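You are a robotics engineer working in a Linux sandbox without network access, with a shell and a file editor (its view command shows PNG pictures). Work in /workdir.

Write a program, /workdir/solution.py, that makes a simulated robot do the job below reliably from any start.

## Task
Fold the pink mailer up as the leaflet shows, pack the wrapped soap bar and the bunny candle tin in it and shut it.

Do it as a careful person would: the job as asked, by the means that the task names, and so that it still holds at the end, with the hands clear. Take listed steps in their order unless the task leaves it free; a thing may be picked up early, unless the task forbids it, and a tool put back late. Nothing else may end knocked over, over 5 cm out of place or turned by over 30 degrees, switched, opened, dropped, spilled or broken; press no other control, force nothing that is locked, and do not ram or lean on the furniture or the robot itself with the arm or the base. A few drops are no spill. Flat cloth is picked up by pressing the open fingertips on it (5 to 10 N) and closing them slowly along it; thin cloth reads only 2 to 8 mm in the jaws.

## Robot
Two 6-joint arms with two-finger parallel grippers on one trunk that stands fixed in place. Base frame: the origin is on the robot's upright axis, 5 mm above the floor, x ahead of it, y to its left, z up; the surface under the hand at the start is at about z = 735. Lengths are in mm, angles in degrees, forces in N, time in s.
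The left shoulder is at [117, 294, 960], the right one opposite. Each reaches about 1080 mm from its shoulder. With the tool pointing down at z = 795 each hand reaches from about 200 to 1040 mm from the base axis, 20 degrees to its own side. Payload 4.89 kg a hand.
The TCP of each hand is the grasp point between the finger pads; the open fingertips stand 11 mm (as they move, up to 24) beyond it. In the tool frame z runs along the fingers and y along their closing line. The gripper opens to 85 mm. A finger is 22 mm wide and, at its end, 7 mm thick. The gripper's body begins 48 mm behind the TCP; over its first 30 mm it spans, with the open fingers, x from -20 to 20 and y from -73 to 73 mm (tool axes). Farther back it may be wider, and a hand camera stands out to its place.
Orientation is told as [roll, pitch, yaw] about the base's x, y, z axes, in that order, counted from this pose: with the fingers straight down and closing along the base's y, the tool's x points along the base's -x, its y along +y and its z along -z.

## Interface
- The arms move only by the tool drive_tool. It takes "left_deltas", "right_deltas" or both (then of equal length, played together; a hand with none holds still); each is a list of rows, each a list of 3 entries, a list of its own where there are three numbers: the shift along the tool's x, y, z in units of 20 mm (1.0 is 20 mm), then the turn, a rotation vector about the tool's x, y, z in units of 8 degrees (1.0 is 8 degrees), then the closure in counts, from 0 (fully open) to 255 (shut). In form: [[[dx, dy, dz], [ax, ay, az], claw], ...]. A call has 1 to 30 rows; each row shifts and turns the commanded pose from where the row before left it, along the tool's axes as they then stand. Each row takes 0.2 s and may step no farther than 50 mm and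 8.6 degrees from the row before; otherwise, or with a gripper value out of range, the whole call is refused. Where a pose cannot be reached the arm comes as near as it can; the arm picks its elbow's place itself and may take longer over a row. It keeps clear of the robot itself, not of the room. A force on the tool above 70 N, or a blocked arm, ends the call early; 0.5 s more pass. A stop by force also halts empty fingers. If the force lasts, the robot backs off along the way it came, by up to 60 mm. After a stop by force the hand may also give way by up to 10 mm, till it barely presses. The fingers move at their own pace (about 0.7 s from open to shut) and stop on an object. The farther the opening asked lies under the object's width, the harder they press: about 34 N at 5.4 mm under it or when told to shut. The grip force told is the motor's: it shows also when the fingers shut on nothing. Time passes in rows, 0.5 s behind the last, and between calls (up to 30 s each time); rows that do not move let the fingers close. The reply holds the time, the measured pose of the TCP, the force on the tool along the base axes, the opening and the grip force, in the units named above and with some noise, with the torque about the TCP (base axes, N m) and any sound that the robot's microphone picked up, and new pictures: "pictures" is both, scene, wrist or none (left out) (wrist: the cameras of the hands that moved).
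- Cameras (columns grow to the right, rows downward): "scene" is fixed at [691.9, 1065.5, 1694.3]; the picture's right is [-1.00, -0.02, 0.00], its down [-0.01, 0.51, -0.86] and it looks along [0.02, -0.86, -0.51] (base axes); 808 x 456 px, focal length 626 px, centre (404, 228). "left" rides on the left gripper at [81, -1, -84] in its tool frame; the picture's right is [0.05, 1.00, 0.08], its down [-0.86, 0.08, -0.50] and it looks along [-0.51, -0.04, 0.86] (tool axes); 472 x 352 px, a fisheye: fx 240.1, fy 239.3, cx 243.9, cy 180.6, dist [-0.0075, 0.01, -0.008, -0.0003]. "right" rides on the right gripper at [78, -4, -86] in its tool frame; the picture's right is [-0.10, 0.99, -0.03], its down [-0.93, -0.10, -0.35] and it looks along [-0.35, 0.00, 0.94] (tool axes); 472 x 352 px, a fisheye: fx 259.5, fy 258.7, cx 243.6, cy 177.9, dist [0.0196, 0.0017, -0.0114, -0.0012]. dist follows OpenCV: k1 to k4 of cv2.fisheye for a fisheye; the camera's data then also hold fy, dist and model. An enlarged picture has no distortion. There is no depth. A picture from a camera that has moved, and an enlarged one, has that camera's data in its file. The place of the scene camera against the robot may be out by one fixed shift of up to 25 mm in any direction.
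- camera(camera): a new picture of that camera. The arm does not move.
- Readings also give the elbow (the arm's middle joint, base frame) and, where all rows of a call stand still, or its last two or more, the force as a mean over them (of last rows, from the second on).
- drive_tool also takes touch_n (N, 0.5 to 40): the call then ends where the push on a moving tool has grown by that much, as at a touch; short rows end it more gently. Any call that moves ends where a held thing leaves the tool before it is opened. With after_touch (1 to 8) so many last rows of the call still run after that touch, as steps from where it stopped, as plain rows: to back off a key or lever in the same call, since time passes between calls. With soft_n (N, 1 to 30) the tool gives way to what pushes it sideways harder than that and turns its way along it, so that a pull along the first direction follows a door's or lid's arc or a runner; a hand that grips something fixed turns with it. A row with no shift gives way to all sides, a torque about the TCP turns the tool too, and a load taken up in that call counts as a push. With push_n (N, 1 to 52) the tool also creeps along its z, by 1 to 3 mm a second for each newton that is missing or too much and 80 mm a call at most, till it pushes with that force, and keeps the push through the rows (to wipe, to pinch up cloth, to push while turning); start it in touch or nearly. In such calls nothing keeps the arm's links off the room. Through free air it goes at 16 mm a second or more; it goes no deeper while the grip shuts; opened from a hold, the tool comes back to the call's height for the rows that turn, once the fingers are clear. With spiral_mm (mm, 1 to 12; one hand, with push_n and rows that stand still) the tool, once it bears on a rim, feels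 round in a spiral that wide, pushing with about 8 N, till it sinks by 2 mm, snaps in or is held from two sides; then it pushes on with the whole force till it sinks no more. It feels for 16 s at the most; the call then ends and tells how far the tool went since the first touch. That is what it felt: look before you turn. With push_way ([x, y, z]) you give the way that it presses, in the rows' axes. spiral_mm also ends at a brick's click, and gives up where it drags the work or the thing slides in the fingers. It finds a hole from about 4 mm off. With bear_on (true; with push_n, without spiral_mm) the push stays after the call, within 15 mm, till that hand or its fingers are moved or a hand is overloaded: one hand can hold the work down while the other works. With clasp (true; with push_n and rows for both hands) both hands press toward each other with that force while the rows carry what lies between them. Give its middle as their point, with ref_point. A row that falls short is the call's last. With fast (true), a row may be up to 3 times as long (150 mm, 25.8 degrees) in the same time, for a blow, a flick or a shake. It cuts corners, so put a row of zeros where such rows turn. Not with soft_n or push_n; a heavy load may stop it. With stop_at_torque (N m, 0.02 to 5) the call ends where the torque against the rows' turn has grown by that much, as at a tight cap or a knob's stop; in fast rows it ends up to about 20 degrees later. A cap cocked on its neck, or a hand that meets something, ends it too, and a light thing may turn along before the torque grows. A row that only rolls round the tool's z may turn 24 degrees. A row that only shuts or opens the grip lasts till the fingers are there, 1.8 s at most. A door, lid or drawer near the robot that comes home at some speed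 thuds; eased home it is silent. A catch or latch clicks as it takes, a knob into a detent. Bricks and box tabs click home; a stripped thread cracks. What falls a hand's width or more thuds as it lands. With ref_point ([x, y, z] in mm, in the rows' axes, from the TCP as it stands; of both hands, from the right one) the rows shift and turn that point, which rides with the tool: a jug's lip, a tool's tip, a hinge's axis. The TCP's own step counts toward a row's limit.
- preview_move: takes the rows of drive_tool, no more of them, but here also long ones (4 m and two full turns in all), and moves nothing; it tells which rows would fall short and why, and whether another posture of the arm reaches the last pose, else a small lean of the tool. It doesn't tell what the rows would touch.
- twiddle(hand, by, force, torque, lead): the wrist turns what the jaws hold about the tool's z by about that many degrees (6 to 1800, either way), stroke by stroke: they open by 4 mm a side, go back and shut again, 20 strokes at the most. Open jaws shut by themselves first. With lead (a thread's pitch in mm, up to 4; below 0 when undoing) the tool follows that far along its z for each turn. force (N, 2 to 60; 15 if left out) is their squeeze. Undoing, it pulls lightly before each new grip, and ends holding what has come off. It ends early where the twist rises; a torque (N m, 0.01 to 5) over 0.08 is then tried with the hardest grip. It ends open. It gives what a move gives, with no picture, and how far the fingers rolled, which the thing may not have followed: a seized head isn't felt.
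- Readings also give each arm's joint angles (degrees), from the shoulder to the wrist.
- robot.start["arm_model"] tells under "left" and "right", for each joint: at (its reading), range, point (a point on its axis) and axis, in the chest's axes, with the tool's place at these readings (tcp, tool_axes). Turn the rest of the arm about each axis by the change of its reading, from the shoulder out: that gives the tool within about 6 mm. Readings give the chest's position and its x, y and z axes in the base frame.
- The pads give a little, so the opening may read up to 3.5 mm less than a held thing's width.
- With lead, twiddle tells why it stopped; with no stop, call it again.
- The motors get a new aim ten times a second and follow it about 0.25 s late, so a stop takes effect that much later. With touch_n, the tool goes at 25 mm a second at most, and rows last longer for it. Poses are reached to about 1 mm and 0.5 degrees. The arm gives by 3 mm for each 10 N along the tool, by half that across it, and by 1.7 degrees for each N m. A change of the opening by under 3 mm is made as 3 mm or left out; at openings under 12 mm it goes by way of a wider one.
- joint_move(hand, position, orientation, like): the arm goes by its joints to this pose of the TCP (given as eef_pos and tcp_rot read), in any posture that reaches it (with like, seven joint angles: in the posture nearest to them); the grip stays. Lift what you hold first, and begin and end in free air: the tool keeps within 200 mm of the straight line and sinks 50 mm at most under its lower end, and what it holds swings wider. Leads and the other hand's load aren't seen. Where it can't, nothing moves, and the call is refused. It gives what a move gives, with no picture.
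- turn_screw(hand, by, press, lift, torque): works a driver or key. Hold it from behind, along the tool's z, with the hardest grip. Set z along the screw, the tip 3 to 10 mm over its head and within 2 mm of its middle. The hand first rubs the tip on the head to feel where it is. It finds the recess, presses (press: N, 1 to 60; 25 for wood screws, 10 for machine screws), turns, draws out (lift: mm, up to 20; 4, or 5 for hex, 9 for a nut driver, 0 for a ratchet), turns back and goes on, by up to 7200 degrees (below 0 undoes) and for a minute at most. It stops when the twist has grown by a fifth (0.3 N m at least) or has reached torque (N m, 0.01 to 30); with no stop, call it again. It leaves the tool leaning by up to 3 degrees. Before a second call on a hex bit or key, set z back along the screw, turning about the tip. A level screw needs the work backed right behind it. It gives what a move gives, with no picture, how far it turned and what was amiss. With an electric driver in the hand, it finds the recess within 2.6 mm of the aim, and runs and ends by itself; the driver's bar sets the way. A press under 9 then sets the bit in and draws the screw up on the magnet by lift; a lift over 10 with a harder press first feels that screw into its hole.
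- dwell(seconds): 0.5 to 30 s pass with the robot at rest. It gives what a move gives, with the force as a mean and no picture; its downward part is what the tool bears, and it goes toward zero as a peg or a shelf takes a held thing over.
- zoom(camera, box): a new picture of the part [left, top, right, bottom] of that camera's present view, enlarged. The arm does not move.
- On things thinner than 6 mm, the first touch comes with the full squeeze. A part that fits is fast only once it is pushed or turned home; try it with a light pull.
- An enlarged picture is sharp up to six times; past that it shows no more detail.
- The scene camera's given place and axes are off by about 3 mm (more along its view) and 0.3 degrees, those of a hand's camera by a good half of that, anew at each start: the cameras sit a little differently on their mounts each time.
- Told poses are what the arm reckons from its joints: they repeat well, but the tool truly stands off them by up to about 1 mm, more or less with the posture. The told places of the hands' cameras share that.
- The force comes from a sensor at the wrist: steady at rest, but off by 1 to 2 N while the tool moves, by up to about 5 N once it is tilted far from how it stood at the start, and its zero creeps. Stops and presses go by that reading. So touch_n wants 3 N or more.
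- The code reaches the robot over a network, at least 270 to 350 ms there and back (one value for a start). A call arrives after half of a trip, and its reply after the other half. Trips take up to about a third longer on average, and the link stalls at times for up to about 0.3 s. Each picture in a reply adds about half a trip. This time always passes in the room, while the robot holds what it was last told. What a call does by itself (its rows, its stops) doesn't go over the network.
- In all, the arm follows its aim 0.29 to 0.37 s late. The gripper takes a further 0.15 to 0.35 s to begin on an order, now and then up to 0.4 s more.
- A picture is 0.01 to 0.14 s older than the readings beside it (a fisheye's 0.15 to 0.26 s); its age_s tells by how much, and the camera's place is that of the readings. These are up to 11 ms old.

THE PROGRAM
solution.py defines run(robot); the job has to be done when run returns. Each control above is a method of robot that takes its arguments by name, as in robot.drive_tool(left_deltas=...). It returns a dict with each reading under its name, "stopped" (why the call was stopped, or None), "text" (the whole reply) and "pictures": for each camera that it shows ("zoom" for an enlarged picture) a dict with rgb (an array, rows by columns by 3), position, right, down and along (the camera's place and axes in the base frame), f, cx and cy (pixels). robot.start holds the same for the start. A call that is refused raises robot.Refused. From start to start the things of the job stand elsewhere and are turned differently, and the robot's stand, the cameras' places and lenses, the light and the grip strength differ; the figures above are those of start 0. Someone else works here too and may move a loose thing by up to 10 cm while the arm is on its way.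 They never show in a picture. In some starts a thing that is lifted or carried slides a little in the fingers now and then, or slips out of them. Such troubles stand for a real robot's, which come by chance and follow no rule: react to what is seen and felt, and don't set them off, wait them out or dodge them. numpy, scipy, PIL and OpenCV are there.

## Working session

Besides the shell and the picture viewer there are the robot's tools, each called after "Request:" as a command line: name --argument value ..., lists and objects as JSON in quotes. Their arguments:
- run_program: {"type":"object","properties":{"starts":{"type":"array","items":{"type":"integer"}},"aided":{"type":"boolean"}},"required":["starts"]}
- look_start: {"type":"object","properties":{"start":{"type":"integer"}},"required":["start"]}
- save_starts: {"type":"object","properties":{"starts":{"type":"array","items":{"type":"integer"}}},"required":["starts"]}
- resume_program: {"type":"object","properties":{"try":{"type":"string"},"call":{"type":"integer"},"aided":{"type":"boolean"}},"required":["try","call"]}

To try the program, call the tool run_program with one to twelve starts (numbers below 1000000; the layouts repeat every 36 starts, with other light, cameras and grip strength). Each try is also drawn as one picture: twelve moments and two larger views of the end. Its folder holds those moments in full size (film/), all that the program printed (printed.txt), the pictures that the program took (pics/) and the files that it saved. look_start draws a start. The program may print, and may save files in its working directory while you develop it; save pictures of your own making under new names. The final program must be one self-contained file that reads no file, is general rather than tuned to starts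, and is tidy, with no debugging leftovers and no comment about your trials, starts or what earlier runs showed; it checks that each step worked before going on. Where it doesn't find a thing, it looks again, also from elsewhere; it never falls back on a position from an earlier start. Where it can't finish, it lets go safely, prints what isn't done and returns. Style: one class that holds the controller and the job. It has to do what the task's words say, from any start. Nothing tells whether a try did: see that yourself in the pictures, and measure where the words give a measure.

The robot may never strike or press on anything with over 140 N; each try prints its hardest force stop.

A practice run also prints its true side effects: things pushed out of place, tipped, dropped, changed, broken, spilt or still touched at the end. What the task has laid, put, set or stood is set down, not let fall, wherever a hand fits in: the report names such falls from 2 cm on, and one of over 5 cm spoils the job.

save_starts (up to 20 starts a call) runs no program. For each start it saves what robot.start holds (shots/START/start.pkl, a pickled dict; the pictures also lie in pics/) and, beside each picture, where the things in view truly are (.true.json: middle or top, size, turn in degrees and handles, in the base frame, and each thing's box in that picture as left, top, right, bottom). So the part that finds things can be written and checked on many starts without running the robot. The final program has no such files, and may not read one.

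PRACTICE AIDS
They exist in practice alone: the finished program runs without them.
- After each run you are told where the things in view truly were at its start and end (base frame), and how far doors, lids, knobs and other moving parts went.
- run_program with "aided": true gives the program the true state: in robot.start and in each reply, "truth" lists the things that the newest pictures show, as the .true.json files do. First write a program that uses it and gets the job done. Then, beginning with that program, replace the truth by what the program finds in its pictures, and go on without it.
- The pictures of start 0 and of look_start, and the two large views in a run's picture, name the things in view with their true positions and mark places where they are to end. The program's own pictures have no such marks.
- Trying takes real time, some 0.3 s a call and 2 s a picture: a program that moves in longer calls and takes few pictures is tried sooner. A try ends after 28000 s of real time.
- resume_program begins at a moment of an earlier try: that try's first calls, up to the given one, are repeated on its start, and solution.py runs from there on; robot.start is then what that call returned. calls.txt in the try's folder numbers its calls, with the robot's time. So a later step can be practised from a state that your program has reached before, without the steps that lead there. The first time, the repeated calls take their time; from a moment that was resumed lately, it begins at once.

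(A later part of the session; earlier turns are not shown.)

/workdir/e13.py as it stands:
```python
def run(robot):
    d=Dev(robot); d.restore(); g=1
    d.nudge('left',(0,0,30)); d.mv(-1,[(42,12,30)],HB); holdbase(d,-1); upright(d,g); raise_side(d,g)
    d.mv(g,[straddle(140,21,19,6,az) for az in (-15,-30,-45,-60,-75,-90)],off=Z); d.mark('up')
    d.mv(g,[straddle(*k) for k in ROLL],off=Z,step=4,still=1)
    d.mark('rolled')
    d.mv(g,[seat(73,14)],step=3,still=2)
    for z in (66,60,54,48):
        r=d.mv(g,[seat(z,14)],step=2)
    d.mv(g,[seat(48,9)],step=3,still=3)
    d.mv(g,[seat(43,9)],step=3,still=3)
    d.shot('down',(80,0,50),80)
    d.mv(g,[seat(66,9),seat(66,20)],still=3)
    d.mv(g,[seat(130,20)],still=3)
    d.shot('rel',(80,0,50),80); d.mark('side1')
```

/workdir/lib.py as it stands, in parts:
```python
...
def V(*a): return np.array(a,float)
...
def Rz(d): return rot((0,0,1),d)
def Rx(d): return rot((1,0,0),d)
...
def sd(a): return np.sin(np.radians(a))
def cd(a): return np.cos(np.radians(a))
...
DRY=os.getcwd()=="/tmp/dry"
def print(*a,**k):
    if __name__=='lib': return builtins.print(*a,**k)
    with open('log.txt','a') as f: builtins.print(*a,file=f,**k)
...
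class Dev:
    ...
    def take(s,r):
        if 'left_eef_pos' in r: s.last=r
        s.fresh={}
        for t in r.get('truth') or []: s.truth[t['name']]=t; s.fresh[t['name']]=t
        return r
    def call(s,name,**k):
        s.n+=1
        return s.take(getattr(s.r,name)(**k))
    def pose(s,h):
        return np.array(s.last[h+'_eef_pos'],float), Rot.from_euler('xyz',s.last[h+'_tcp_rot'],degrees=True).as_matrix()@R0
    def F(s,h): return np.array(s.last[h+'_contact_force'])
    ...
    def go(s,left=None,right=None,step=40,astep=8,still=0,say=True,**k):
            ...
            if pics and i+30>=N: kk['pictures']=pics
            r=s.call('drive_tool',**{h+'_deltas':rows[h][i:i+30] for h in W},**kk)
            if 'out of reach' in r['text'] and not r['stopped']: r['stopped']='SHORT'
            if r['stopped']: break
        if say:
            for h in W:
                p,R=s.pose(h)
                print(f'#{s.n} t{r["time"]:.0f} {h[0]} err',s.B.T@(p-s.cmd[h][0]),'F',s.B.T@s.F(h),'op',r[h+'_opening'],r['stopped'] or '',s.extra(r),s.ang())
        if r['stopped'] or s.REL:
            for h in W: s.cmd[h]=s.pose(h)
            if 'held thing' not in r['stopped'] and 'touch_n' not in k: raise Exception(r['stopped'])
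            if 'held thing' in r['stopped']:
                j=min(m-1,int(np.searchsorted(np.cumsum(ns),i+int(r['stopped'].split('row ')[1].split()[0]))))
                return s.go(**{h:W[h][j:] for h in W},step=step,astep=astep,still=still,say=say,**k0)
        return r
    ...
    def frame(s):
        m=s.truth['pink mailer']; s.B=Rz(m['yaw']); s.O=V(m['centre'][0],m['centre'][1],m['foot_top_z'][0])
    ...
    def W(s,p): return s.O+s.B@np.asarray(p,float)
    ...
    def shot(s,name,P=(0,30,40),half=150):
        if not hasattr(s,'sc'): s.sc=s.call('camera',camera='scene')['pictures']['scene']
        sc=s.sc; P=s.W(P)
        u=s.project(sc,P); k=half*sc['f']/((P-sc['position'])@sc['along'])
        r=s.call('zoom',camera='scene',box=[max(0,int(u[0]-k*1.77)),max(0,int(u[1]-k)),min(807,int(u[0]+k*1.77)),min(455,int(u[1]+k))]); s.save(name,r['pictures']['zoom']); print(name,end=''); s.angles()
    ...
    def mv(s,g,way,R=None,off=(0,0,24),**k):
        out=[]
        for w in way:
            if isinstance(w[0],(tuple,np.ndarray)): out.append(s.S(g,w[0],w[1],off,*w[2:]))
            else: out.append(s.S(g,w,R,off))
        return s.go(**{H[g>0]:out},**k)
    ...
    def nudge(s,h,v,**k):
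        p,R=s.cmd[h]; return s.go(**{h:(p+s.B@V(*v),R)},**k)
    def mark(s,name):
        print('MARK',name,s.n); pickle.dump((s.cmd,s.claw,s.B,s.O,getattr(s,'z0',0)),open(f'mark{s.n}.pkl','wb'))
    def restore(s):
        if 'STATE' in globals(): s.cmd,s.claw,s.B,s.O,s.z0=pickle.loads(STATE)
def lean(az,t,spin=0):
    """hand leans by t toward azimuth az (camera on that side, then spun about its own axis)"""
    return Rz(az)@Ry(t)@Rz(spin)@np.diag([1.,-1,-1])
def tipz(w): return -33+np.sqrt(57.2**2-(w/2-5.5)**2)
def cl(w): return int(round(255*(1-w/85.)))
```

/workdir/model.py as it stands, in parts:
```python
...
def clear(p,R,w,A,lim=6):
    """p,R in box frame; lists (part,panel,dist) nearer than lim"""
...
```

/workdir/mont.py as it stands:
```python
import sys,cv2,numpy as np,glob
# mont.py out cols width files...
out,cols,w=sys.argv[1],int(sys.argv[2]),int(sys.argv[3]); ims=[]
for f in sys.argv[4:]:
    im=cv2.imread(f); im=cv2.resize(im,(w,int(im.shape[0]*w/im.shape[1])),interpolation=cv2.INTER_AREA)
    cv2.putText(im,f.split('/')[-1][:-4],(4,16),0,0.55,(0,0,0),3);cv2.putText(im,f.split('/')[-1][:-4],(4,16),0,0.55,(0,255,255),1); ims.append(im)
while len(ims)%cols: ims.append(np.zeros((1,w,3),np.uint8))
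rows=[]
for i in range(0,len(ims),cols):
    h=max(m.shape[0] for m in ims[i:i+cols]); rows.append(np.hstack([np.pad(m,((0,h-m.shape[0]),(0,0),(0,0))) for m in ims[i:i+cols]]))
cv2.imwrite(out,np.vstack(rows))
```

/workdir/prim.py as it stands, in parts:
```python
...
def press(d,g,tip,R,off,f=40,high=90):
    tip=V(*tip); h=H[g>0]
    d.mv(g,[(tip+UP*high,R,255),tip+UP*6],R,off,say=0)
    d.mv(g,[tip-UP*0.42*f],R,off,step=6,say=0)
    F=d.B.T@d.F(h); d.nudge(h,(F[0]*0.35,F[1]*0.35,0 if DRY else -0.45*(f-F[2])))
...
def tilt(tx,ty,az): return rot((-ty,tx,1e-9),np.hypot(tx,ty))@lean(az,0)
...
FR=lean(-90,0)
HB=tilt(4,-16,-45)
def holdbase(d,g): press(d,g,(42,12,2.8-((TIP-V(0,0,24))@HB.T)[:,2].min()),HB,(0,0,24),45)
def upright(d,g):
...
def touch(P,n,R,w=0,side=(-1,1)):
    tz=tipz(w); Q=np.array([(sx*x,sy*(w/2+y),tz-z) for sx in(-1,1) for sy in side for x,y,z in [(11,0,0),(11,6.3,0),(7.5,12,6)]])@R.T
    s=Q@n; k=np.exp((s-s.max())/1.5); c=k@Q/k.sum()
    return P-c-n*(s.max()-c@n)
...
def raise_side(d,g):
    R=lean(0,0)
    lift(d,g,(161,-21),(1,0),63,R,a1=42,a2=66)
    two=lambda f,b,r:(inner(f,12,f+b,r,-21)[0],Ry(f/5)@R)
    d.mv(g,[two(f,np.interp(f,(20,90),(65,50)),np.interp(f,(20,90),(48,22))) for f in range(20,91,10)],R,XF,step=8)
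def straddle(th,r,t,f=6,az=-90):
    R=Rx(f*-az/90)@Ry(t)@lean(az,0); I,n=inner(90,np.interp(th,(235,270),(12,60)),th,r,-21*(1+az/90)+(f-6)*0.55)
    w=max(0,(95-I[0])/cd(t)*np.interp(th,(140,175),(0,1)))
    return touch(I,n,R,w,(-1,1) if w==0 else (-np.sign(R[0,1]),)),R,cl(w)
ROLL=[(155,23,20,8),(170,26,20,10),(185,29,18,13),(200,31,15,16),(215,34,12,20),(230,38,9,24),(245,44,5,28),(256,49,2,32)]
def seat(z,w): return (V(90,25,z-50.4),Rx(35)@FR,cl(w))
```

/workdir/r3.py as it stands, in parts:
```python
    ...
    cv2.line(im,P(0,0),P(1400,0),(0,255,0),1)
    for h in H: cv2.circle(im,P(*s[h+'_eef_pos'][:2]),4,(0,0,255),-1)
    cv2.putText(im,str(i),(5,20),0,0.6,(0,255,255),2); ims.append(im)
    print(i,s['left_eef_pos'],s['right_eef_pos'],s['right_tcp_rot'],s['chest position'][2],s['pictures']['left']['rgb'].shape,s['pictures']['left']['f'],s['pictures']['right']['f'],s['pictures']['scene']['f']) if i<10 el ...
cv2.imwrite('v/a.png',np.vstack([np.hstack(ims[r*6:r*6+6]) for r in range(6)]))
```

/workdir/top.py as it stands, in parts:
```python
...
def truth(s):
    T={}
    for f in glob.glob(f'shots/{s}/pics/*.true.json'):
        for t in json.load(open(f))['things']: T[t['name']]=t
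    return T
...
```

```bash
cd /workdir && python3 - <<'E'
s=open('lib.py').read()
s=s.replace("""            for h in W: s.cmd[h]=s.pose(h)
""","""            for h in H:
                if h not in W: W[h]=[s.cmd[h]]*m; print('  other F',s.F(h))
                s.cmd[h]=s.pose(h)
""")
open('lib.py','w').write(s)
s=open('prim.py').read()
s=s.replace("HB=tilt(4,-16,-45)","HB=tilt(4.6,-17,-48)").replace("press(d,g,(42,12,","press(d,g,(37,19,")
s+='''def side(d,g):
    raise_side(d,g)
    d.mv(g,[straddle(140,21,19,6,az) for az in (-15,-30,-45,-60,-75,-90)],off=Z)
    d.mv(g,[straddle(*k) for k in ROLL],off=Z,step=4,still=1)
    d.mv(g,[seat(73,14)],step=3,still=2)
    d.mv(g,[seat(52,14)],step=3)
    d.mv(g,[seat(52,9)],step=3,still=3)
def pack(d,g,name,X,yaw):
    t=d.truth[name]; B,O=d.B,d.O; w=t['size'][1]; z=t['size'][2]-11; R=Rx(12)@FR; off=(0,0,tipz(w))
    d.B=Rz(yaw); d.O=V(*t['centre'][:2],O[2])
    d.mv(g,[((0,0,130),R,cl(w+22)),(0,0,z)],R,off); d.mv(g,[((0,0,z),R,cl(w-6))],R,off,still=4); d.mv(g,[(0,0,100)],R,off)
    d.B,d.O=B,O
    d.mv(g,[(230,90,100),(220,-30,100),(X,-10,95),(X,0,80)],R,off); d.mv(g,[(X,0,z+2)],R,off,step=10)
    d.mv(g,[((X,0,z+2),R,cl(w+6))],R,off,still=3); d.mv(g,[(X,0,70),(X,-15,90)],R,off)
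WING=np.array([(-20,20,8),(0,20,5),(45,26,5),(90,30,-15),(120,20,-32),(170,3,-38)],float)
def wingpose(a):
    R=tilt(*[np.interp(a,WING[:,0],WING[:,k]) for k in (1,2)],-90); u=V(cd(a),-sd(a),0); n=V(-sd(a),-cd(a),0)
    return touch(V(82,np.interp(a,(-20,0,60,120,160),(55,46,44,54,60)),112)+42*u-1.4*n,n,R),R
def holdtop(d,g): press(d,g,(99,-22,64),tilt(20,-5,0),(0,0,24),35,high=40)
def lidp(y,z,x=20): return V(x,49-y,64.4+z)
def tuckpose(phi,beta,b,w=53):
    R=lean(0,0); t=phi+beta; n=V(0,-cd(t),-sd(t))
    return touch(lidp(99.5*sd(phi)+b*sd(t),99.5*cd(phi)+b*cd(t))-1.4*n,n,R,w,(-np.sign(R[1,1]),)),R,cl(w)
TUCK=[(6,36,46),(9,50,45),(12,65,44),(15,80,42),(18,95,39),(22,105,37),(30,112,36),(40,113,35),(50,113,35)]
def lidpose(y,z,w=53): return lidp(y+w/2,z+tipz(w)),lean(0,0),cl(w)
'''
open('prim.py','w').write(s)
open('e14.py','w').write('''def run(robot):
    d=Dev(robot); d.restore(); d.cmd['left']=d.pose('left'); d.call('camera',camera='scene'); d.frame()
    d.mv(1,[seat(130,20),seat(60,20)],step=10); d.mv(1,[seat(60,5)],still=3)
    d.nudge('left',(0,0,90)); d.mv(-1,[((235,-21,140),lean(0,0))])
    side(d,-1)
    for g in (1,-1): d.mv(g,[seat(68,9),seat(68,20)],still=3); d.mv(g,[seat(150,20),((250,-30,130),FR),((250,120,130),FR)])
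    d.call('camera',camera='scene'); d.frame(); d.mark('sides')
    pack(d,-1,'bunny candle tin',18,-85)
    R=Rx(12)@FR
    d.mv(-1,[((-28,-10,90),R,255),(-28,0,70),(-28,0,8)],R); d.mv(-1,[(46-26.5-13,0,8)],R,step=5); d.mv(-1,[(0,0,10),(0,0,70),(0,-20,100),(220,-30,110)],R)
    pack(d,1,'wrapped soap bar',23,-132+90)
    d.mv(1,[(220,-30,120)],R); d.shot('packed'); d.frame(); d.mark('packed')
    for g in (1,-1):
        holdtop(d,-g); p,R=wingpose(-20)
        d.mv(g,[V(220,-20,170),p+V(70,0,30),p],R,Z)
        d.mv(g,[wingpose(a) for a in range(0,61,15)],R,Z)
        d.mv(g,[wingpose(a) for a in range(75,121,15)],R,Z)
        d.mv(g,[wingpose(a) for a in (135,150,158)],R,Z,still=15)
        p,R=wingpose(110); d.mv(g,[wingpose(140),wingpose(125),p+V(0,-30,0),V(200,-40,170)],R,Z)
        d.mv(-g,[(105,-22,100),(200,-30,130)],tilt(20,-5,0))
    d.shot('wings',(0,0,80)); d.frame(); holdtop(d,-1); d.mark('wings'); g=1
    p,R,c=tuckpose(-8,25,46)
    d.mv(g,[(V(200,60,280),R,c),p+V(0,0,30),p],R,Z)
    for k in TUCK: d.mv(g,[tuckpose(*k)],R,Z,step=5)
    d.shot('tent',(0,0,80))
    for k in [(35.5,31),(40,24),(48,21),(62,17),(76,8),(80,1.4),(80,-4)]: d.mv(g,[lidpose(*k)],R,Z,step=3)
    d.mv(g,[lidpose(80,80),V(250,-30,200)],R,Z); d.mv(-g,[(105,-22,100),(200,-30,130)],tilt(20,-5,0)); d.shot('end',(0,0,50))
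''')
E
cat > t1.py <<'E'
from model import *
exec(open('prim.py').read())
A=dict(fw=90,bw=90,l=4.6,tf=36,rfe=90,rbe=90,row=90,rwt=90,riw=90)
for a in (0,30,60,90,120,140,158):
    A.update(rlw=a,bw=np.interp(a,(60,120),(92,85)),l=np.interp(a,(60,120),(8,0))); print(a,clear(*wingpose(a),0,A,8))
E
python3 t1.py; ./mk e14.py runs/028_start4/mark34.pkl
```

```text
0 pad/rlw:4.6
30 pad/rlw:3.7 fol/rlw:6.9
60 pad/rlw:1.8 fol/rlw:2.1
90 pad/rlw:1.7 fol/rlw:-0.0
120 pad/rlw:3.4 fol/rlw:3.7
140 pad/rlw:3.1 fol/rlw:5.5
158 pad/rlw:1.3 fol/rlw:5.8
dry ok 170.2
```

Request:
resume_program --try "028_start4" --call 113 --aided true

```text
start 4: the program ran to its end; ended at 483 s after 84 calls; force stops 0; side effects: none; picture: runs/029_start4/film.png
truly, at the start (base frame, mm): pink mailer middle [591.0, 77.0, 732.0], turned -81.0 degrees; wrapped soap bar middle [876.0, -35.0, 742.0], turned -132.0 degrees; pink mailer inside top [595.0, 78.0, 734.0], turned -81.0 degrees; bunny candle tin middle [723.0, 304.0, 740.0], turned 104.0 degrees; pink mailer left inner wall middle [560.0, 268.0, 732.0], turned to -0.0 degrees (shut 90.0, open 0.0); pink mailer left wall top middle [565.0, 235.0, 732.0], turned to -0.0 degrees (shut 90.0, open 0.0); pink mailer left outer wall middle [571.0, 200.0, 732.0], turned to -0.0 degrees (shut 90.0, open 0.0); pink mailer right inner wall middle [622.0, -114.0, 732.0], turned to -0.0 degrees (shut 90.0, open 0.0); pink mailer right wall top middle [616.0, -81.0, 732.0], turned to -0.0 degrees (shut 90.0, open 0.0); pink mailer right front ear middle [528.0, -47.0, 732.0], turned to -0.0 degrees (shut 90.0, open 0.0); pink mailer left back ear middle [653.0, 201.0, 732.0], turned to 0.0 degrees (shut 90.0, open 0.0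); pink mailer right outer wall middle [611.0, -46.0, 732.0], turned to -0.0 degrees (shut 90.0, open 0.0); pink mailer left front ear middle [492.0, 175.0, 732.0], turned to -0.0 degrees (shut 90.0, open 0.0); pink mailer left lid wing middle [736.0, 207.0, 732.0], turned to 0.0 degrees (shut 90.0, open 0.0); striped carousel roof middle [556.0, 483.0, 753.0], turned -97.0 degrees; pink mailer right back ear middle [689.0, -21.0, 732.0], turned to 0.0 degrees (shut 90.0, open 0.0)
truly, at the end (base frame, mm): pink mailer middle [672.0, 191.0, 793.0], turned -132.0 degrees; wrapped soap bar middle [876.0, -35.0, 742.0], turned -132.0 degrees; pink mailer inside top [673.0, 191.0, 789.0], turned -132.0 degrees; bunny candle tin middle [810.0, 222.0, 740.0], turned 91.0 degrees; pink mailer left outer wall middle [766.0, 257.0, 803.0], turned to 52.7 degrees (shut 90.0, open 0.0); pink mailer left front ear middle [752.0, 236.0, 829.0], turned to 89.7 degrees (shut 90.0, open 0.0); pink mailer left wall top middle [800.0, 252.0, 805.0], turned to 38.1 degrees (shut 90.0, open 0.0); pink mailer right front ear middle [632.0, 103.0, 812.0], turned to 89.5 degrees (shut 90.0, open 0.0); pink mailer left back ear middle [757.0, 240.0, 773.0], turned to 86.8 degrees (shut 90.0, open 0.0); pink mailer left inner wall middle [789.0, 222.0, 802.0], turned to 72.8 degrees (shut 90.0, open 0.0); pink mailer right outer wall middle [633.0, 101.0, 784.0], turned to 89.6 degrees (shut 90.0, open 0.0); pink mailer right inner wall middle [638.0, 106.0, 784.0], turned to 88.6 degrees (shut 90.0, open 0.0); pink mailer right wall top middle [658.0, 83.0, 784.0], turned to 90.8 degrees (shut 90.0, open 0.0); carousel ceiling plate middle [737.0, 567.0, 742.0], turned -129.0 degrees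; pink mailer right back ear middle [635.0, 107.0, 755.0], turned to 89.5 degrees (shut 90.0, open 0.0); pink mailer front wall middle [692.0, 167.0, 843.0], turned to 91.2 degrees (shut 90.0, open 0.0)
truly, parts that move: pink mailer left inner wall turns from 90 (shut) to 0 (open) degrees: -0 at the start, -0 to 130.3 on the way, 72.8 at the end; pink mailer left wall top turns from 90 (shut) to 0 (open) degrees: -0 at the start, -0 to 70.2 on the way, 38.1 at the end; pink mailer left outer wall turns from 90 (shut) to 0 (open) degrees: -0 at the start, -0.1 to 91.6 on the way, 52.7 at the end; pink mailer right inner wall turns from 90 (shut) to 0 (open) degrees: -0 at the start, -0 to 140.6 on the way, 88.6 at the end; pink mailer right wall top turns from 90 (shut) to 0 (open) degrees: -0 at the start, -0.6 to 94.1 on the way, 90.8 at the end; pink mailer right front ear turns from 90 (shut) to 0 (open) degrees: -0 at the start, -0 to 91.2 on the way, 89.5 at the end; pink mailer left back ear turns from 90 (shut) to 0 (open) degrees: 0 at the start, 0 to 141.8 on the way, 86.8 at the end; pink mailer right outer wall turns from 90 (shut) to 0 (open) degrees: -0 at the start, -0 to 90.5 on the way, 89.6 at the end
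```

```bash
cd /workdir && ./L | sed 's/ [lr][bf]e=[0-9.]*//g; s/ r\(iw\|ow\|wt\)=[0-9.]*//g; s/; the commanded pose is now the measured one//' | awk '/MARK sides/{f=1} {if(f) gsub(/ l(iw|ow|wt)=[0-9.]*/,""); print}' | tr -s ' '; python3 mont.py v/a.png 2 600 last/packed.png last/wings.png last/tent.png last/end.png
```

```text
#2 t291 r err [-0.3 1.1 3.3] F [0.9 0.5 7. ] op 20.3 bw=89.6 fw=88.0 l=4.0 @[0. 0. 1.] y-84 t0
#3 t293 r err [-0. 1.1 3.3] F [1.1 2.4 7.2] op 9.3 bw=89.6 fw=88.0 l=4.0 @[-0.1 -1. 1. ] y-84 t0
#4 t295 l err [ 0. -0.5 -0.2] F [-0.6 -0.5 -0.4] op 0.0 bw=89.6 tf=28.2 @[0. 0. 2.] y-84 t0
#5 t297 l err [ 0.3 -0.5 0.2] F [ 0.6 -0.2 -0.4] op 0.0 bw=89.6 fw=88.1 @[0. 0. 1.] y-84 t0
#7 t301 l err [-4.4 0.3 2.9] F [-14.9 -2.2 8.4] op 0.0 bw=89.6 fw=88.2 @[ 1. -0.1 1. ] y-84 t0
edge 62.8 0.0 -0.3
#8 t304 l err [-4.6 0.3 3.4] F [-16.3 -4.4 11.2] op 0.0 bw=89.6 fw=88.2 liw=35.6 lwt=5.4 @[4.1 0.6 1. ] y-84 t0
#9 t308 l err [ 0.2 -0.3 -0.3] F [-1.9 -0.4 0.3] op 0.0 bw=89.6 fw=88.3 liw=48.3 low=5.4 lwt=13.6 @[ 2. -0.2 1. ] y-84 t0
#10 t313 l err [ 0.1 -0.2 -0.2] F [-0.2 -0.2 0.8] op 0.0 liw=67.1 low=74.9 lwt=13.4 @[ 1. -0.1 1. ] y-84 t0
#11 t316 l err [ 0.1 -0.1 0.1] F [0.1 0.2 0.7] op 0.0 liw=59.6 low=82.1 lwt=8.6 @[0. 0. 1.] y-84 t0
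#12 t322 l err [-0.2 -0.1 2.5] F [-3.1 -0.7 7.9] op 18.8 liw=130.3 low=90.4 lwt=34.8 @[0. 0. 1.] y-84 t0
#13 t325 l err [ 1.9 -1.4 0.7] F [-0.8 -1. 2. ] op 13.9 stopped in row 5 (left hand): the held thing left the tool liw=124.5 low=90.4 lwt=48.7 @[0. 0. 1.] y-84 t0
 other F [ 1.9 0.9 -2.6]
#14 t327 l err [0.9 0. 0.3] F [ 2.1 -1.2 1.2] op 13.6 liw=124.4 low=90.5 lwt=50.4 @[0. 0. 1.] y-84 t0
#14 t327 r err [0.1 1.4 3.3] F [-1.7 5.6 4.9] op 9.3 liw=124.4 low=90.5 lwt=50.4 @[0. 0. 1.] y-84 t0
#15 t329 l err [ 1. -0.3 12.1] F [ 0. -2.4 32.2] op 13.3 liw=106.3 low=89.7 lwt=70.2 @[0. 0. 1.] y-84 t0
#16 t331 l err [ 0.7 -0.2 12. ] F [ 0.8 -0.9 32.9] op 11.6 liw=107.7 low=89.8 lwt=69.9 @[0. 0. 1.] y-84 t0
#17 t334 r err [ 0.2 -0.2 0.2] F [ 0.5 1.2 -3.6] op 20.0 liw=108.1 low=89.8 lwt=69.9 @[0. 0. 2.] y-85 t0
#18 t337 r err [0.3 0.1 0.4] F [ 0.4 -0.7 -0.3] op 20.0 bw=89.7 fw=88.6 liw=108.6 low=89.8 lwt=69.8 @[-0.1 -1. 1. ] y-85 t0
#19 t339 l err [-0.3 0.8 -0.2] F [-2.2 -0.2 1.2] op 20.3 bw=89.7 fw=88.6 liw=110.9 low=89.5 lwt=58.5 l=2.0 tf=28.3 @[-4. 0.4 1. ] y-85 t0
#20 t343 l err [ 0.2 1. -0.3] F [ 0.2 -0.6 -0.3] op 20.9 bw=89.7 fw=88.6 liw=111.2 low=89.4 lwt=55.6 l=2.0 tf=28.3 @[-170.8 78.3 110. ] y-92 t38
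MARK sides 21
#22 t346 l err [-0.3 1.5 1.7] F [-1.5 0.7 5.1] op 75.7 bw=91.1 fw=91.1 tf=28.3 @[ 42. -94. 0.] y-115 t83
#23 t349 l err [0.2 1.2 1.6] F [-0.8 -0.7 4.8] op 46.7 bw=91.2 fw=91.2 tf=28.3 @[ 44. -105.2 -1. ] y-116 t84
#24 t350 l err [-0.1 1. -0.8] F [-0.6 -0.6 -0.2] op 46.7 bw=91.1 fw=91.2 tf=28.3 @[ 54.7 -109.2 2. ] y-116 t90
#25 t355 l err [0.3 1.2 0. ] F [-0.6 -0.8 0.1] op 46.7 bw=91.1 fw=91.2 @[ 5.1 -1.8 2. ] y-116 t90
#26 t357 l err [ 1. 1.3 11.5] F [ 0.7 -7.9 27.7] op 49.9 bw=90.8 fw=91.2 @[ -0.5 13. -14. ] y-130 t62
#27 t360 l err [-0. 2.2 12.6] F [-2.1 -0.6 3.7] op 61.2 bw=90.8 fw=91.2 @[ 1.4 17.1 -12. ] y-131 t66
#28 t362 l err [-0.3 1.6 -0.5] F [-0.4 -0. 0.3] op 59.7 bw=90.7 fw=91.2 @[18. 27.6 2. ] y-129 t90
#29 t364 l err [ 0. 1.9 -0.9] F [ 0. -0.7 0.2] op 0.0 bw=90.7 fw=91.2 @[18. 27.6 2. ] y-129 t90
#30 t366 l err [-0.1 1.8 -0.2] F [-0.4 -0.5 -0.1] op 0.0 bw=90.7 fw=91.2 @[18. 27.6 2. ] y-129 t90
#31 t370 l err [-0.4 1.3 0.5] F [-0.2 -0.1 0.1] op 0.0 fw=91.2 tf=28.3 @[18. 27.6 2. ] y-129 t90
#32 t372 r err [ 0. -0.1 -0.1] F [ 0.4 -1.2 -0.2] op 70.5 tf=28.3 @[-344.1 41.4 2. ] y-129 t90
#33 t375 r err [ 0.1 -0.2 0.1] F [ 0.4 -1. -0.4] op 42.3 tf=28.3 @[-344.1 41.4 2. ] y-129 t90
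#34 t376 r err [ 0.5 0.4 -0.2] F [ 0.2 -1.1 -0.9] op 42.3 fw=91.2 tf=28.3 @[-344.1 41.4 2. ] y-129 t90
#35 t381 r err [-0.5 1.3 -0.2] F [ 0.7 0. -0.8] op 42.3 bw=90.7 fw=91.2 @[18. 27.6 2. ] y-129 t90
#36 t383 r err [-1.8 0.4 9.1] F [-1.3 -2.9 16.1] op 44.7 bw=91.2 fw=91.2 @[ 9.7 36.4 -10. ] y-138 t70
#37 t386 r err [-2.8 0.5 12.3] F [-0.9 -0.6 2.1] op 56.0 bw=91.2 fw=91.2 @[10.7 36.4 -8. ] y-136 t74
#38 t388 r err [-0.2 1.1 -0.6] F [ 0.2 0.4 -1.3] op 54.5 bw=91.0 fw=91.2 @[22.6 41.8 2. ] y-135 t90
#39 t390 r err [-0.1 0.5 -0.7] F [ 0.3 -0.4 -0.8] op 54.5 fw=91.2 @[22.6 41.8 2. ] y-135 t90
packed fw=91.2 @[22.6 41.8 2. ] y-135 t90
MARK packed 41
#44 t399 l err [-1.3 1.7 -0.1] F [ 0.7 0.4 -1.7] op 0.0 bw=91.0 fw=91.2 @[ 0. 0. 61.] y-135 t90
#45 t402 r err [-0.9 1.1 -1. ] F [ 2.5 0.9 -0.3] op 54.5 bw=91.0 fw=91.2 @[ 0. 0. 61.] y-135 t90
#46 t404 r err [-1. 0.2 0.1] F [ 1.6 1.1 -1.4] op 54.5 bw=91.0 fw=91.2 @[ 0. 0. 61.] y-135 t90
#47 t407 r err [-1.4 0.3 0.1] F [-1.3 0.6 -3.3] op 54.5 bw=91.0 fw=91.2 @[-4.2 1.4 62. ] y-136 t90
#48 t411 r err [-1.2 0.1 1.3] F [-1.9 -1.1 0.3] op 54.5 bw=91.2 fw=91.2 @[-25.5 29.7 59. ] y-139 t86
#49 t414 r err [-0.5 -0. -0.8] F [-1.5 1.1 -3.3] op 54.5 bw=91.2 fw=91.2 @[-23.3 33.2 62. ] y-139 t90
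#50 t416 l err [-1. 1.1 -0.4] F [ 1.1 1.2 -1.2] op 0.0 fw=91.2 @[-23.3 33.2 62. ] y-139 t90
#53 t422 r err [-0.8 1. 0.2] F [ 1. 0.6 -0.8] op 0.0 bw=91.2 fw=91.2 @[-23.3 33.2 62. ] y-139 t90
#54 t426 l err [-0.8 1.7 4.8] F [-0.8 0.8 12.1] op 0.0 bw=91.3 fw=91.2 @[ 4.2 35.4 59. ] y-133 t88
#55 t428 l err [-1.9 1.1 4. ] F [-2.6 0.6 7.4] op 0.0 bw=91.1 fw=91.1 @[ 8.5 4.2 44. ] y-136 t53
#56 t431 l err [-13.1 -0.6 7.7] F [-34. 2.5 10.1] op 0.0 bw=90.6 fw=90.7 @[15.6 2.8 38. ] y-135 t47
#57 t435 l err [-20. 1.7 9.6] F [-56. 10.5 10.7] op 0.0 bw=90.5 fw=90.6 @[26.2 14.8 39. ] y-144 t46
#58 t438 l err [-1. 1.7 -0.2] F [ 0.8 0.3 -2.1] op 0.0 bw=90.5 fw=90.7 @[-0.7 2.1 51. ] y-123 t80
#59 t440 r err [-0.7 0.4 -0.9] F [ 0.4 0.6 -1.1] op 0.0 fw=90.7 @[ 0.7 6.4 56. ] y-122 t85
wings fw=90.7 @[ 1.4 8.5 58. ] y-122 t87
#63 t446 l err [-1.7 1.6 -0.7] F [ 0.9 0.8 -0.9] op 0.0 bw=90.5 fw=90.7 l=1.8 @[ 0.5 -0.8 58. ] y-122 t87
MARK wings 63
#64 t450 r err [ 0.2 0.5 -0.3] F [ 0.4 -0. 0.4] op 53.1 bw=90.5 fw=90.7 l=1.8 @[ 0.5 -0.8 58. ] y-122 t87
#65 t452 r err [-0.1 1.1 0. ] F [ 0.4 -0.1 0.1] op 53.1 bw=90.5 fw=90.7 l=1.8 @[ 0.5 -0.8 58. ] y-122 t87
#66 t454 r err [-0.6 1.3 0. ] F [ 0.5 -0. 0.2] op 53.1 bw=90.5 fw=90.7 l=1.8 @[ 0. 0. 58.] y-122 t87
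#67 t456 r err [-0.5 1.2 -0. ] F [ 0.6 -0.1 0.7] op 53.1 bw=90.5 fw=90.7 l=1.8 @[ 0.5 -0.8 58. ] y-122 t87
#68 t458 r err [-0.5 1.1 -0.5] F [0.5 0.4 0.6] op 53.1 bw=90.5 fw=90.7 @[ 0.5 -0.8 58. ] y-122 t87
#69 t459 r err [-1. 1.3 0.5] F [ 0.6 -1.1 0.7] op 53.1 bw=90.5 fw=90.7 @[ 0. 0. 58.] y-122 t87
#70 t461 r err [-0.5 0.9 -0.4] F [ 0.6 -0.3 0.4] op 53.1 bw=90.5 fw=90.7 @[ 0.5 -0.8 58. ] y-122 t87
#71 t462 r err [-0.7 1. -0.5] F [ 0.2 -0.3 0.7] op 53.1 bw=90.5 fw=90.7 @[ 0.5 -0.8 58. ] y-122 t87
#72 t464 r err [-1.1 1.5 1. ] F [-0.6 0.7 2.5] op 53.6 bw=90.5 fw=90.7 @[ 0.5 -0.8 58. ] y-122 t87
#73 t466 r err [-2.9 1.7 6.9] F [-3.7 1.4 10.4] op 54.8 bw=91.2 fw=91.2 @[-3.8 -7.1 50. ] y-124 t77
tent bw=91.2 fw=91.2 @[-4.7 -7.6 49. ] y-126 t73
#75 t468 r err [-1.5 1.6 2.2] F [-1.5 0.5 5.8] op 54.8 bw=91.1 fw=91.2 @[-4.7 -7.6 49. ] y-126 t72
#76 t469 r err [-1.3 1.4 2.5] F [0.5 0.3 5.1] op 55.1 bw=91.0 fw=91.2 l=3.6 @[-5. -9. 47.] y-129 t65
#77 t471 r err [-1.5 1.4 1.9] F [0. 0.1 5.3] op 55.7 bw=91.0 fw=91.2 l=3.6 @[-5.8 -9.5 46. ] y-132 t59
#78 t473 r err [-2. 1.1 3.9] F [-2. -0.2 7. ] op 55.7 bw=90.9 fw=91.2 l=3.2 @[ -5.3 -10.4 44. ] y-134 t53
#79 t475 r err [-2.8 2.8 10.9] F [ 1.4 -0.1 20.2] op 55.7 bw=90.8 fw=91.2 l=3.2 @[ -5.6 -11.8 41. ] y-136 t46
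#80 t476 r err [-3.6 1.8 15.7] F [ 1.7 -1.3 28.4] op 56.0 bw=90.8 fw=91.2 l=3.2 @[ -5.1 -12.6 40. ] y-137 t43
#81 t478 r err [-4.6 2.6 19.4] F [ 1.8 -1.4 33.8] op 56.0 bw=90.8 fw=91.2 l=3.2 @[ -5.1 -12.6 38. ] y-136 t43
#82 t481 r err [ 0. 0.9 -0.2] F [ 0.6 -0.7 0. ] op 53.1 bw=90.5 fw=91.2 l=2.4 @[16.9 16.4 61. ] y-132 t90
#83 t483 l err [-0.9 2.1 -0.4] F [ 1. 0.5 -1.6] op 0.0 fw=91.2 @[16.9 16.4 61. ] y-132 t90
end fw=91.2 @[16.9 16.4 61. ] y-132 t90
```

```bash
cd /workdir && python3 - <<'E'
s=open('lib.py').read()
s=s.replace("        s.fresh={}\n","        s.fresh={}; s.clicks=getattr(s,'clicks',0)+('click' in r['text'])\n")
s=s.replace("        if r['stopped'] or s.REL:","        assert s.fresh.get('pink mailer',{}).get('tilt',0)<12\n        if r['stopped'] or s.REL:")
open('lib.py','w').write(s)
s=open('prim.py').read()
s=s.replace("""    d.mv(g,[seat(52,14)],step=3)
    d.mv(g,[seat(52,9)],step=3,still=3)
""","""    n=d.clicks
    for z,w in ((72,9),(52,9),(46,4),(72,4),(72,9),(46,9)):
        d.mv(g,[seat(z,w)],step=3,still=4)
        if d.clicks>n or DRY: break
    else: raise Exception('no click')
    d.mv(g,[seat(48,9)],step=3,still=2)
""")
open('prim.py','w').write(s)
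s=open('e14.py').read()
s=s.replace("[V(220,-20,170),p+V(70,0,30),p]","[(V(220,-20,170),R,255),p+V(70,0,30),p]").replace("seat(68,20)","seat(68,26)").replace("seat(150,20)","seat(150,26)")
open('e14.py','w').write(s)
open('L2','w').write('''#!/bin/bash
cd /workdir; ./L | sed 's/ [lr][bf]e=[0-9.]*//g; s/ r\\(iw\\|ow\\|wt\\)=[0-9.]*//g; s/; the commanded pose is now the measured one//' | awk '/MARK sides/{f=1} {if(f||'${1:-0}') gsub(/ l(iw|ow|wt)=[0-9.]*/,""); print}' | tr -s ' '; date
''')
E
chmod +x L2; ./mk e14.py runs/028_start4/mark34.pkl
```

```text
dry ok 171.0
```

Request:
resume_program --try "028_start4" --call 113 --aided true

```text
start 4: the program ran to its end; ended at 488 s after 87 calls; force stops 0; side effects: none; picture: runs/030_start4/film.png
truly, at the start (base frame, mm): pink mailer middle [591.0, 77.0, 732.0], turned -81.0 degrees; wrapped soap bar middle [876.0, -35.0, 742.0], turned -132.0 degrees; pink mailer inside top [595.0, 78.0, 734.0], turned -81.0 degrees; bunny candle tin middle [723.0, 304.0, 740.0], turned 104.0 degrees; pink mailer left inner wall middle [560.0, 268.0, 732.0], turned to -0.0 degrees (shut 90.0, open 0.0); pink mailer left wall top middle [565.0, 235.0, 732.0], turned to -0.0 degrees (shut 90.0, open 0.0); pink mailer left outer wall middle [571.0, 200.0, 732.0], turned to -0.0 degrees (shut 90.0, open 0.0); pink mailer right inner wall middle [622.0, -114.0, 732.0], turned to -0.0 degrees (shut 90.0, open 0.0); pink mailer right wall top middle [616.0, -81.0, 732.0], turned to -0.0 degrees (shut 90.0, open 0.0); pink mailer right front ear middle [528.0, -47.0, 732.0], turned to -0.0 degrees (shut 90.0, open 0.0); pink mailer left back ear middle [653.0, 201.0, 732.0], turned to 0.0 degrees (shut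 90.0, open 0.0); pink mailer right outer wall middle [611.0, -46.0, 732.0], turned to -0.0 degrees (shut 90.0, open 0.0); pink mailer left front ear middle [492.0, 175.0, 732.0], turned to -0.0 degrees (shut 90.0, open 0.0); pink mailer left lid wing middle [736.0, 207.0, 732.0], turned to 0.0 degrees (shut 90.0, open 0.0); striped carousel roof middle [556.0, 483.0, 753.0], turned -97.0 degrees; pink mailer right back ear middle [689.0, -21.0, 732.0], turned to 0.0 degrees (shut 90.0, open 0.0)
truly, at the end (base frame, mm): pink mailer middle [538.0, 54.0, 732.0], turned -98.0 degrees; wrapped soap bar middle [538.0, 34.0, 745.0], turned 172.0 degrees; pink mailer inside top [542.0, 54.0, 734.0], turned -98.0 degrees; bunny candle tin middle [705.0, 308.0, 740.0], turned 94.0 degrees; pink mailer left lid wing middle [553.0, 134.0, 824.0], turned to 92.8 degrees (shut 90.0, open 0.0); pink mailer left wall top middle [551.0, 144.0, 795.0], turned to 91.9 degrees (shut 90.0, open 0.0); pink mailer left front ear middle [522.0, 148.0, 763.0], turned to 89.5 degrees (shut 90.0, open 0.0); pink mailer left outer wall middle [551.0, 147.0, 764.0], turned to 89.6 degrees (shut 90.0, open 0.0); pink mailer left inner wall middle [550.0, 140.0, 764.0], turned to 87.5 degrees (shut 90.0, open 0.0); pink mailer left back ear middle [579.0, 140.0, 762.0], turned to 89.5 degrees (shut 90.0, open 0.0); pink mailer right lid wing middle [530.0, -26.0, 824.0], turned to 93.2 degrees (shut 90.0, open 0.0); pink mailer right wall top middle [525.0, -35.0, 795.0], turned to 91.9 degrees (shut 90.0, open 0.0); pink mailer tuck flap middle [505.0, 59.0, 874.0], turned to 64.7 degrees (shut 90.0, open 0.0); pink mailer right outer wall middle [524.0, -38.0, 764.0], turned to 89.6 degrees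 (shut 90.0, open 0.0); pink mailer right inner wall middle [525.0, -31.0, 764.0], turned to 87.5 degrees (shut 90.0, open 0.0); pink mailer lid middle [560.0, 51.0, 837.0], turned to 32.7 degrees (shut 90.0, open 0.0)
truly, parts that move: pink mailer left inner wall turns from 90 (shut) to 0 (open) degrees: -0 at the start, -0 to 131.8 on the way, 87.5 at the end; pink mailer left wall top turns from 90 (shut) to 0 (open) degrees: -0 at the start, -0 to 94.9 on the way, 91.9 at the end; pink mailer left outer wall turns from 90 (shut) to 0 (open) degrees: -0 at the start, -0.1 to 90.5 on the way, 89.6 at the end; pink mailer right inner wall turns from 90 (shut) to 0 (open) degrees: -0 at the start, -0 to 87.5 on the way, 87.5 at the end; pink mailer right wall top turns from 90 (shut) to 0 (open) degrees: -0 at the start, -0 to 93.4 on the way, 91.9 at the end; pink mailer right front ear turns from 90 (shut) to 0 (open) degrees: -0 at the start, -0 to 90 on the way, 89.4 at the end; pink mailer left back ear turns from 90 (shut) to 0 (open) degrees: 0 at the start, 0 to 90.2 on the way, 89.5 at the end; pink mailer right outer wall turns from 90 (shut) to 0 (open) degrees: -0 at the start, -0 to 90.4 on the way, 89.6 at the end
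```

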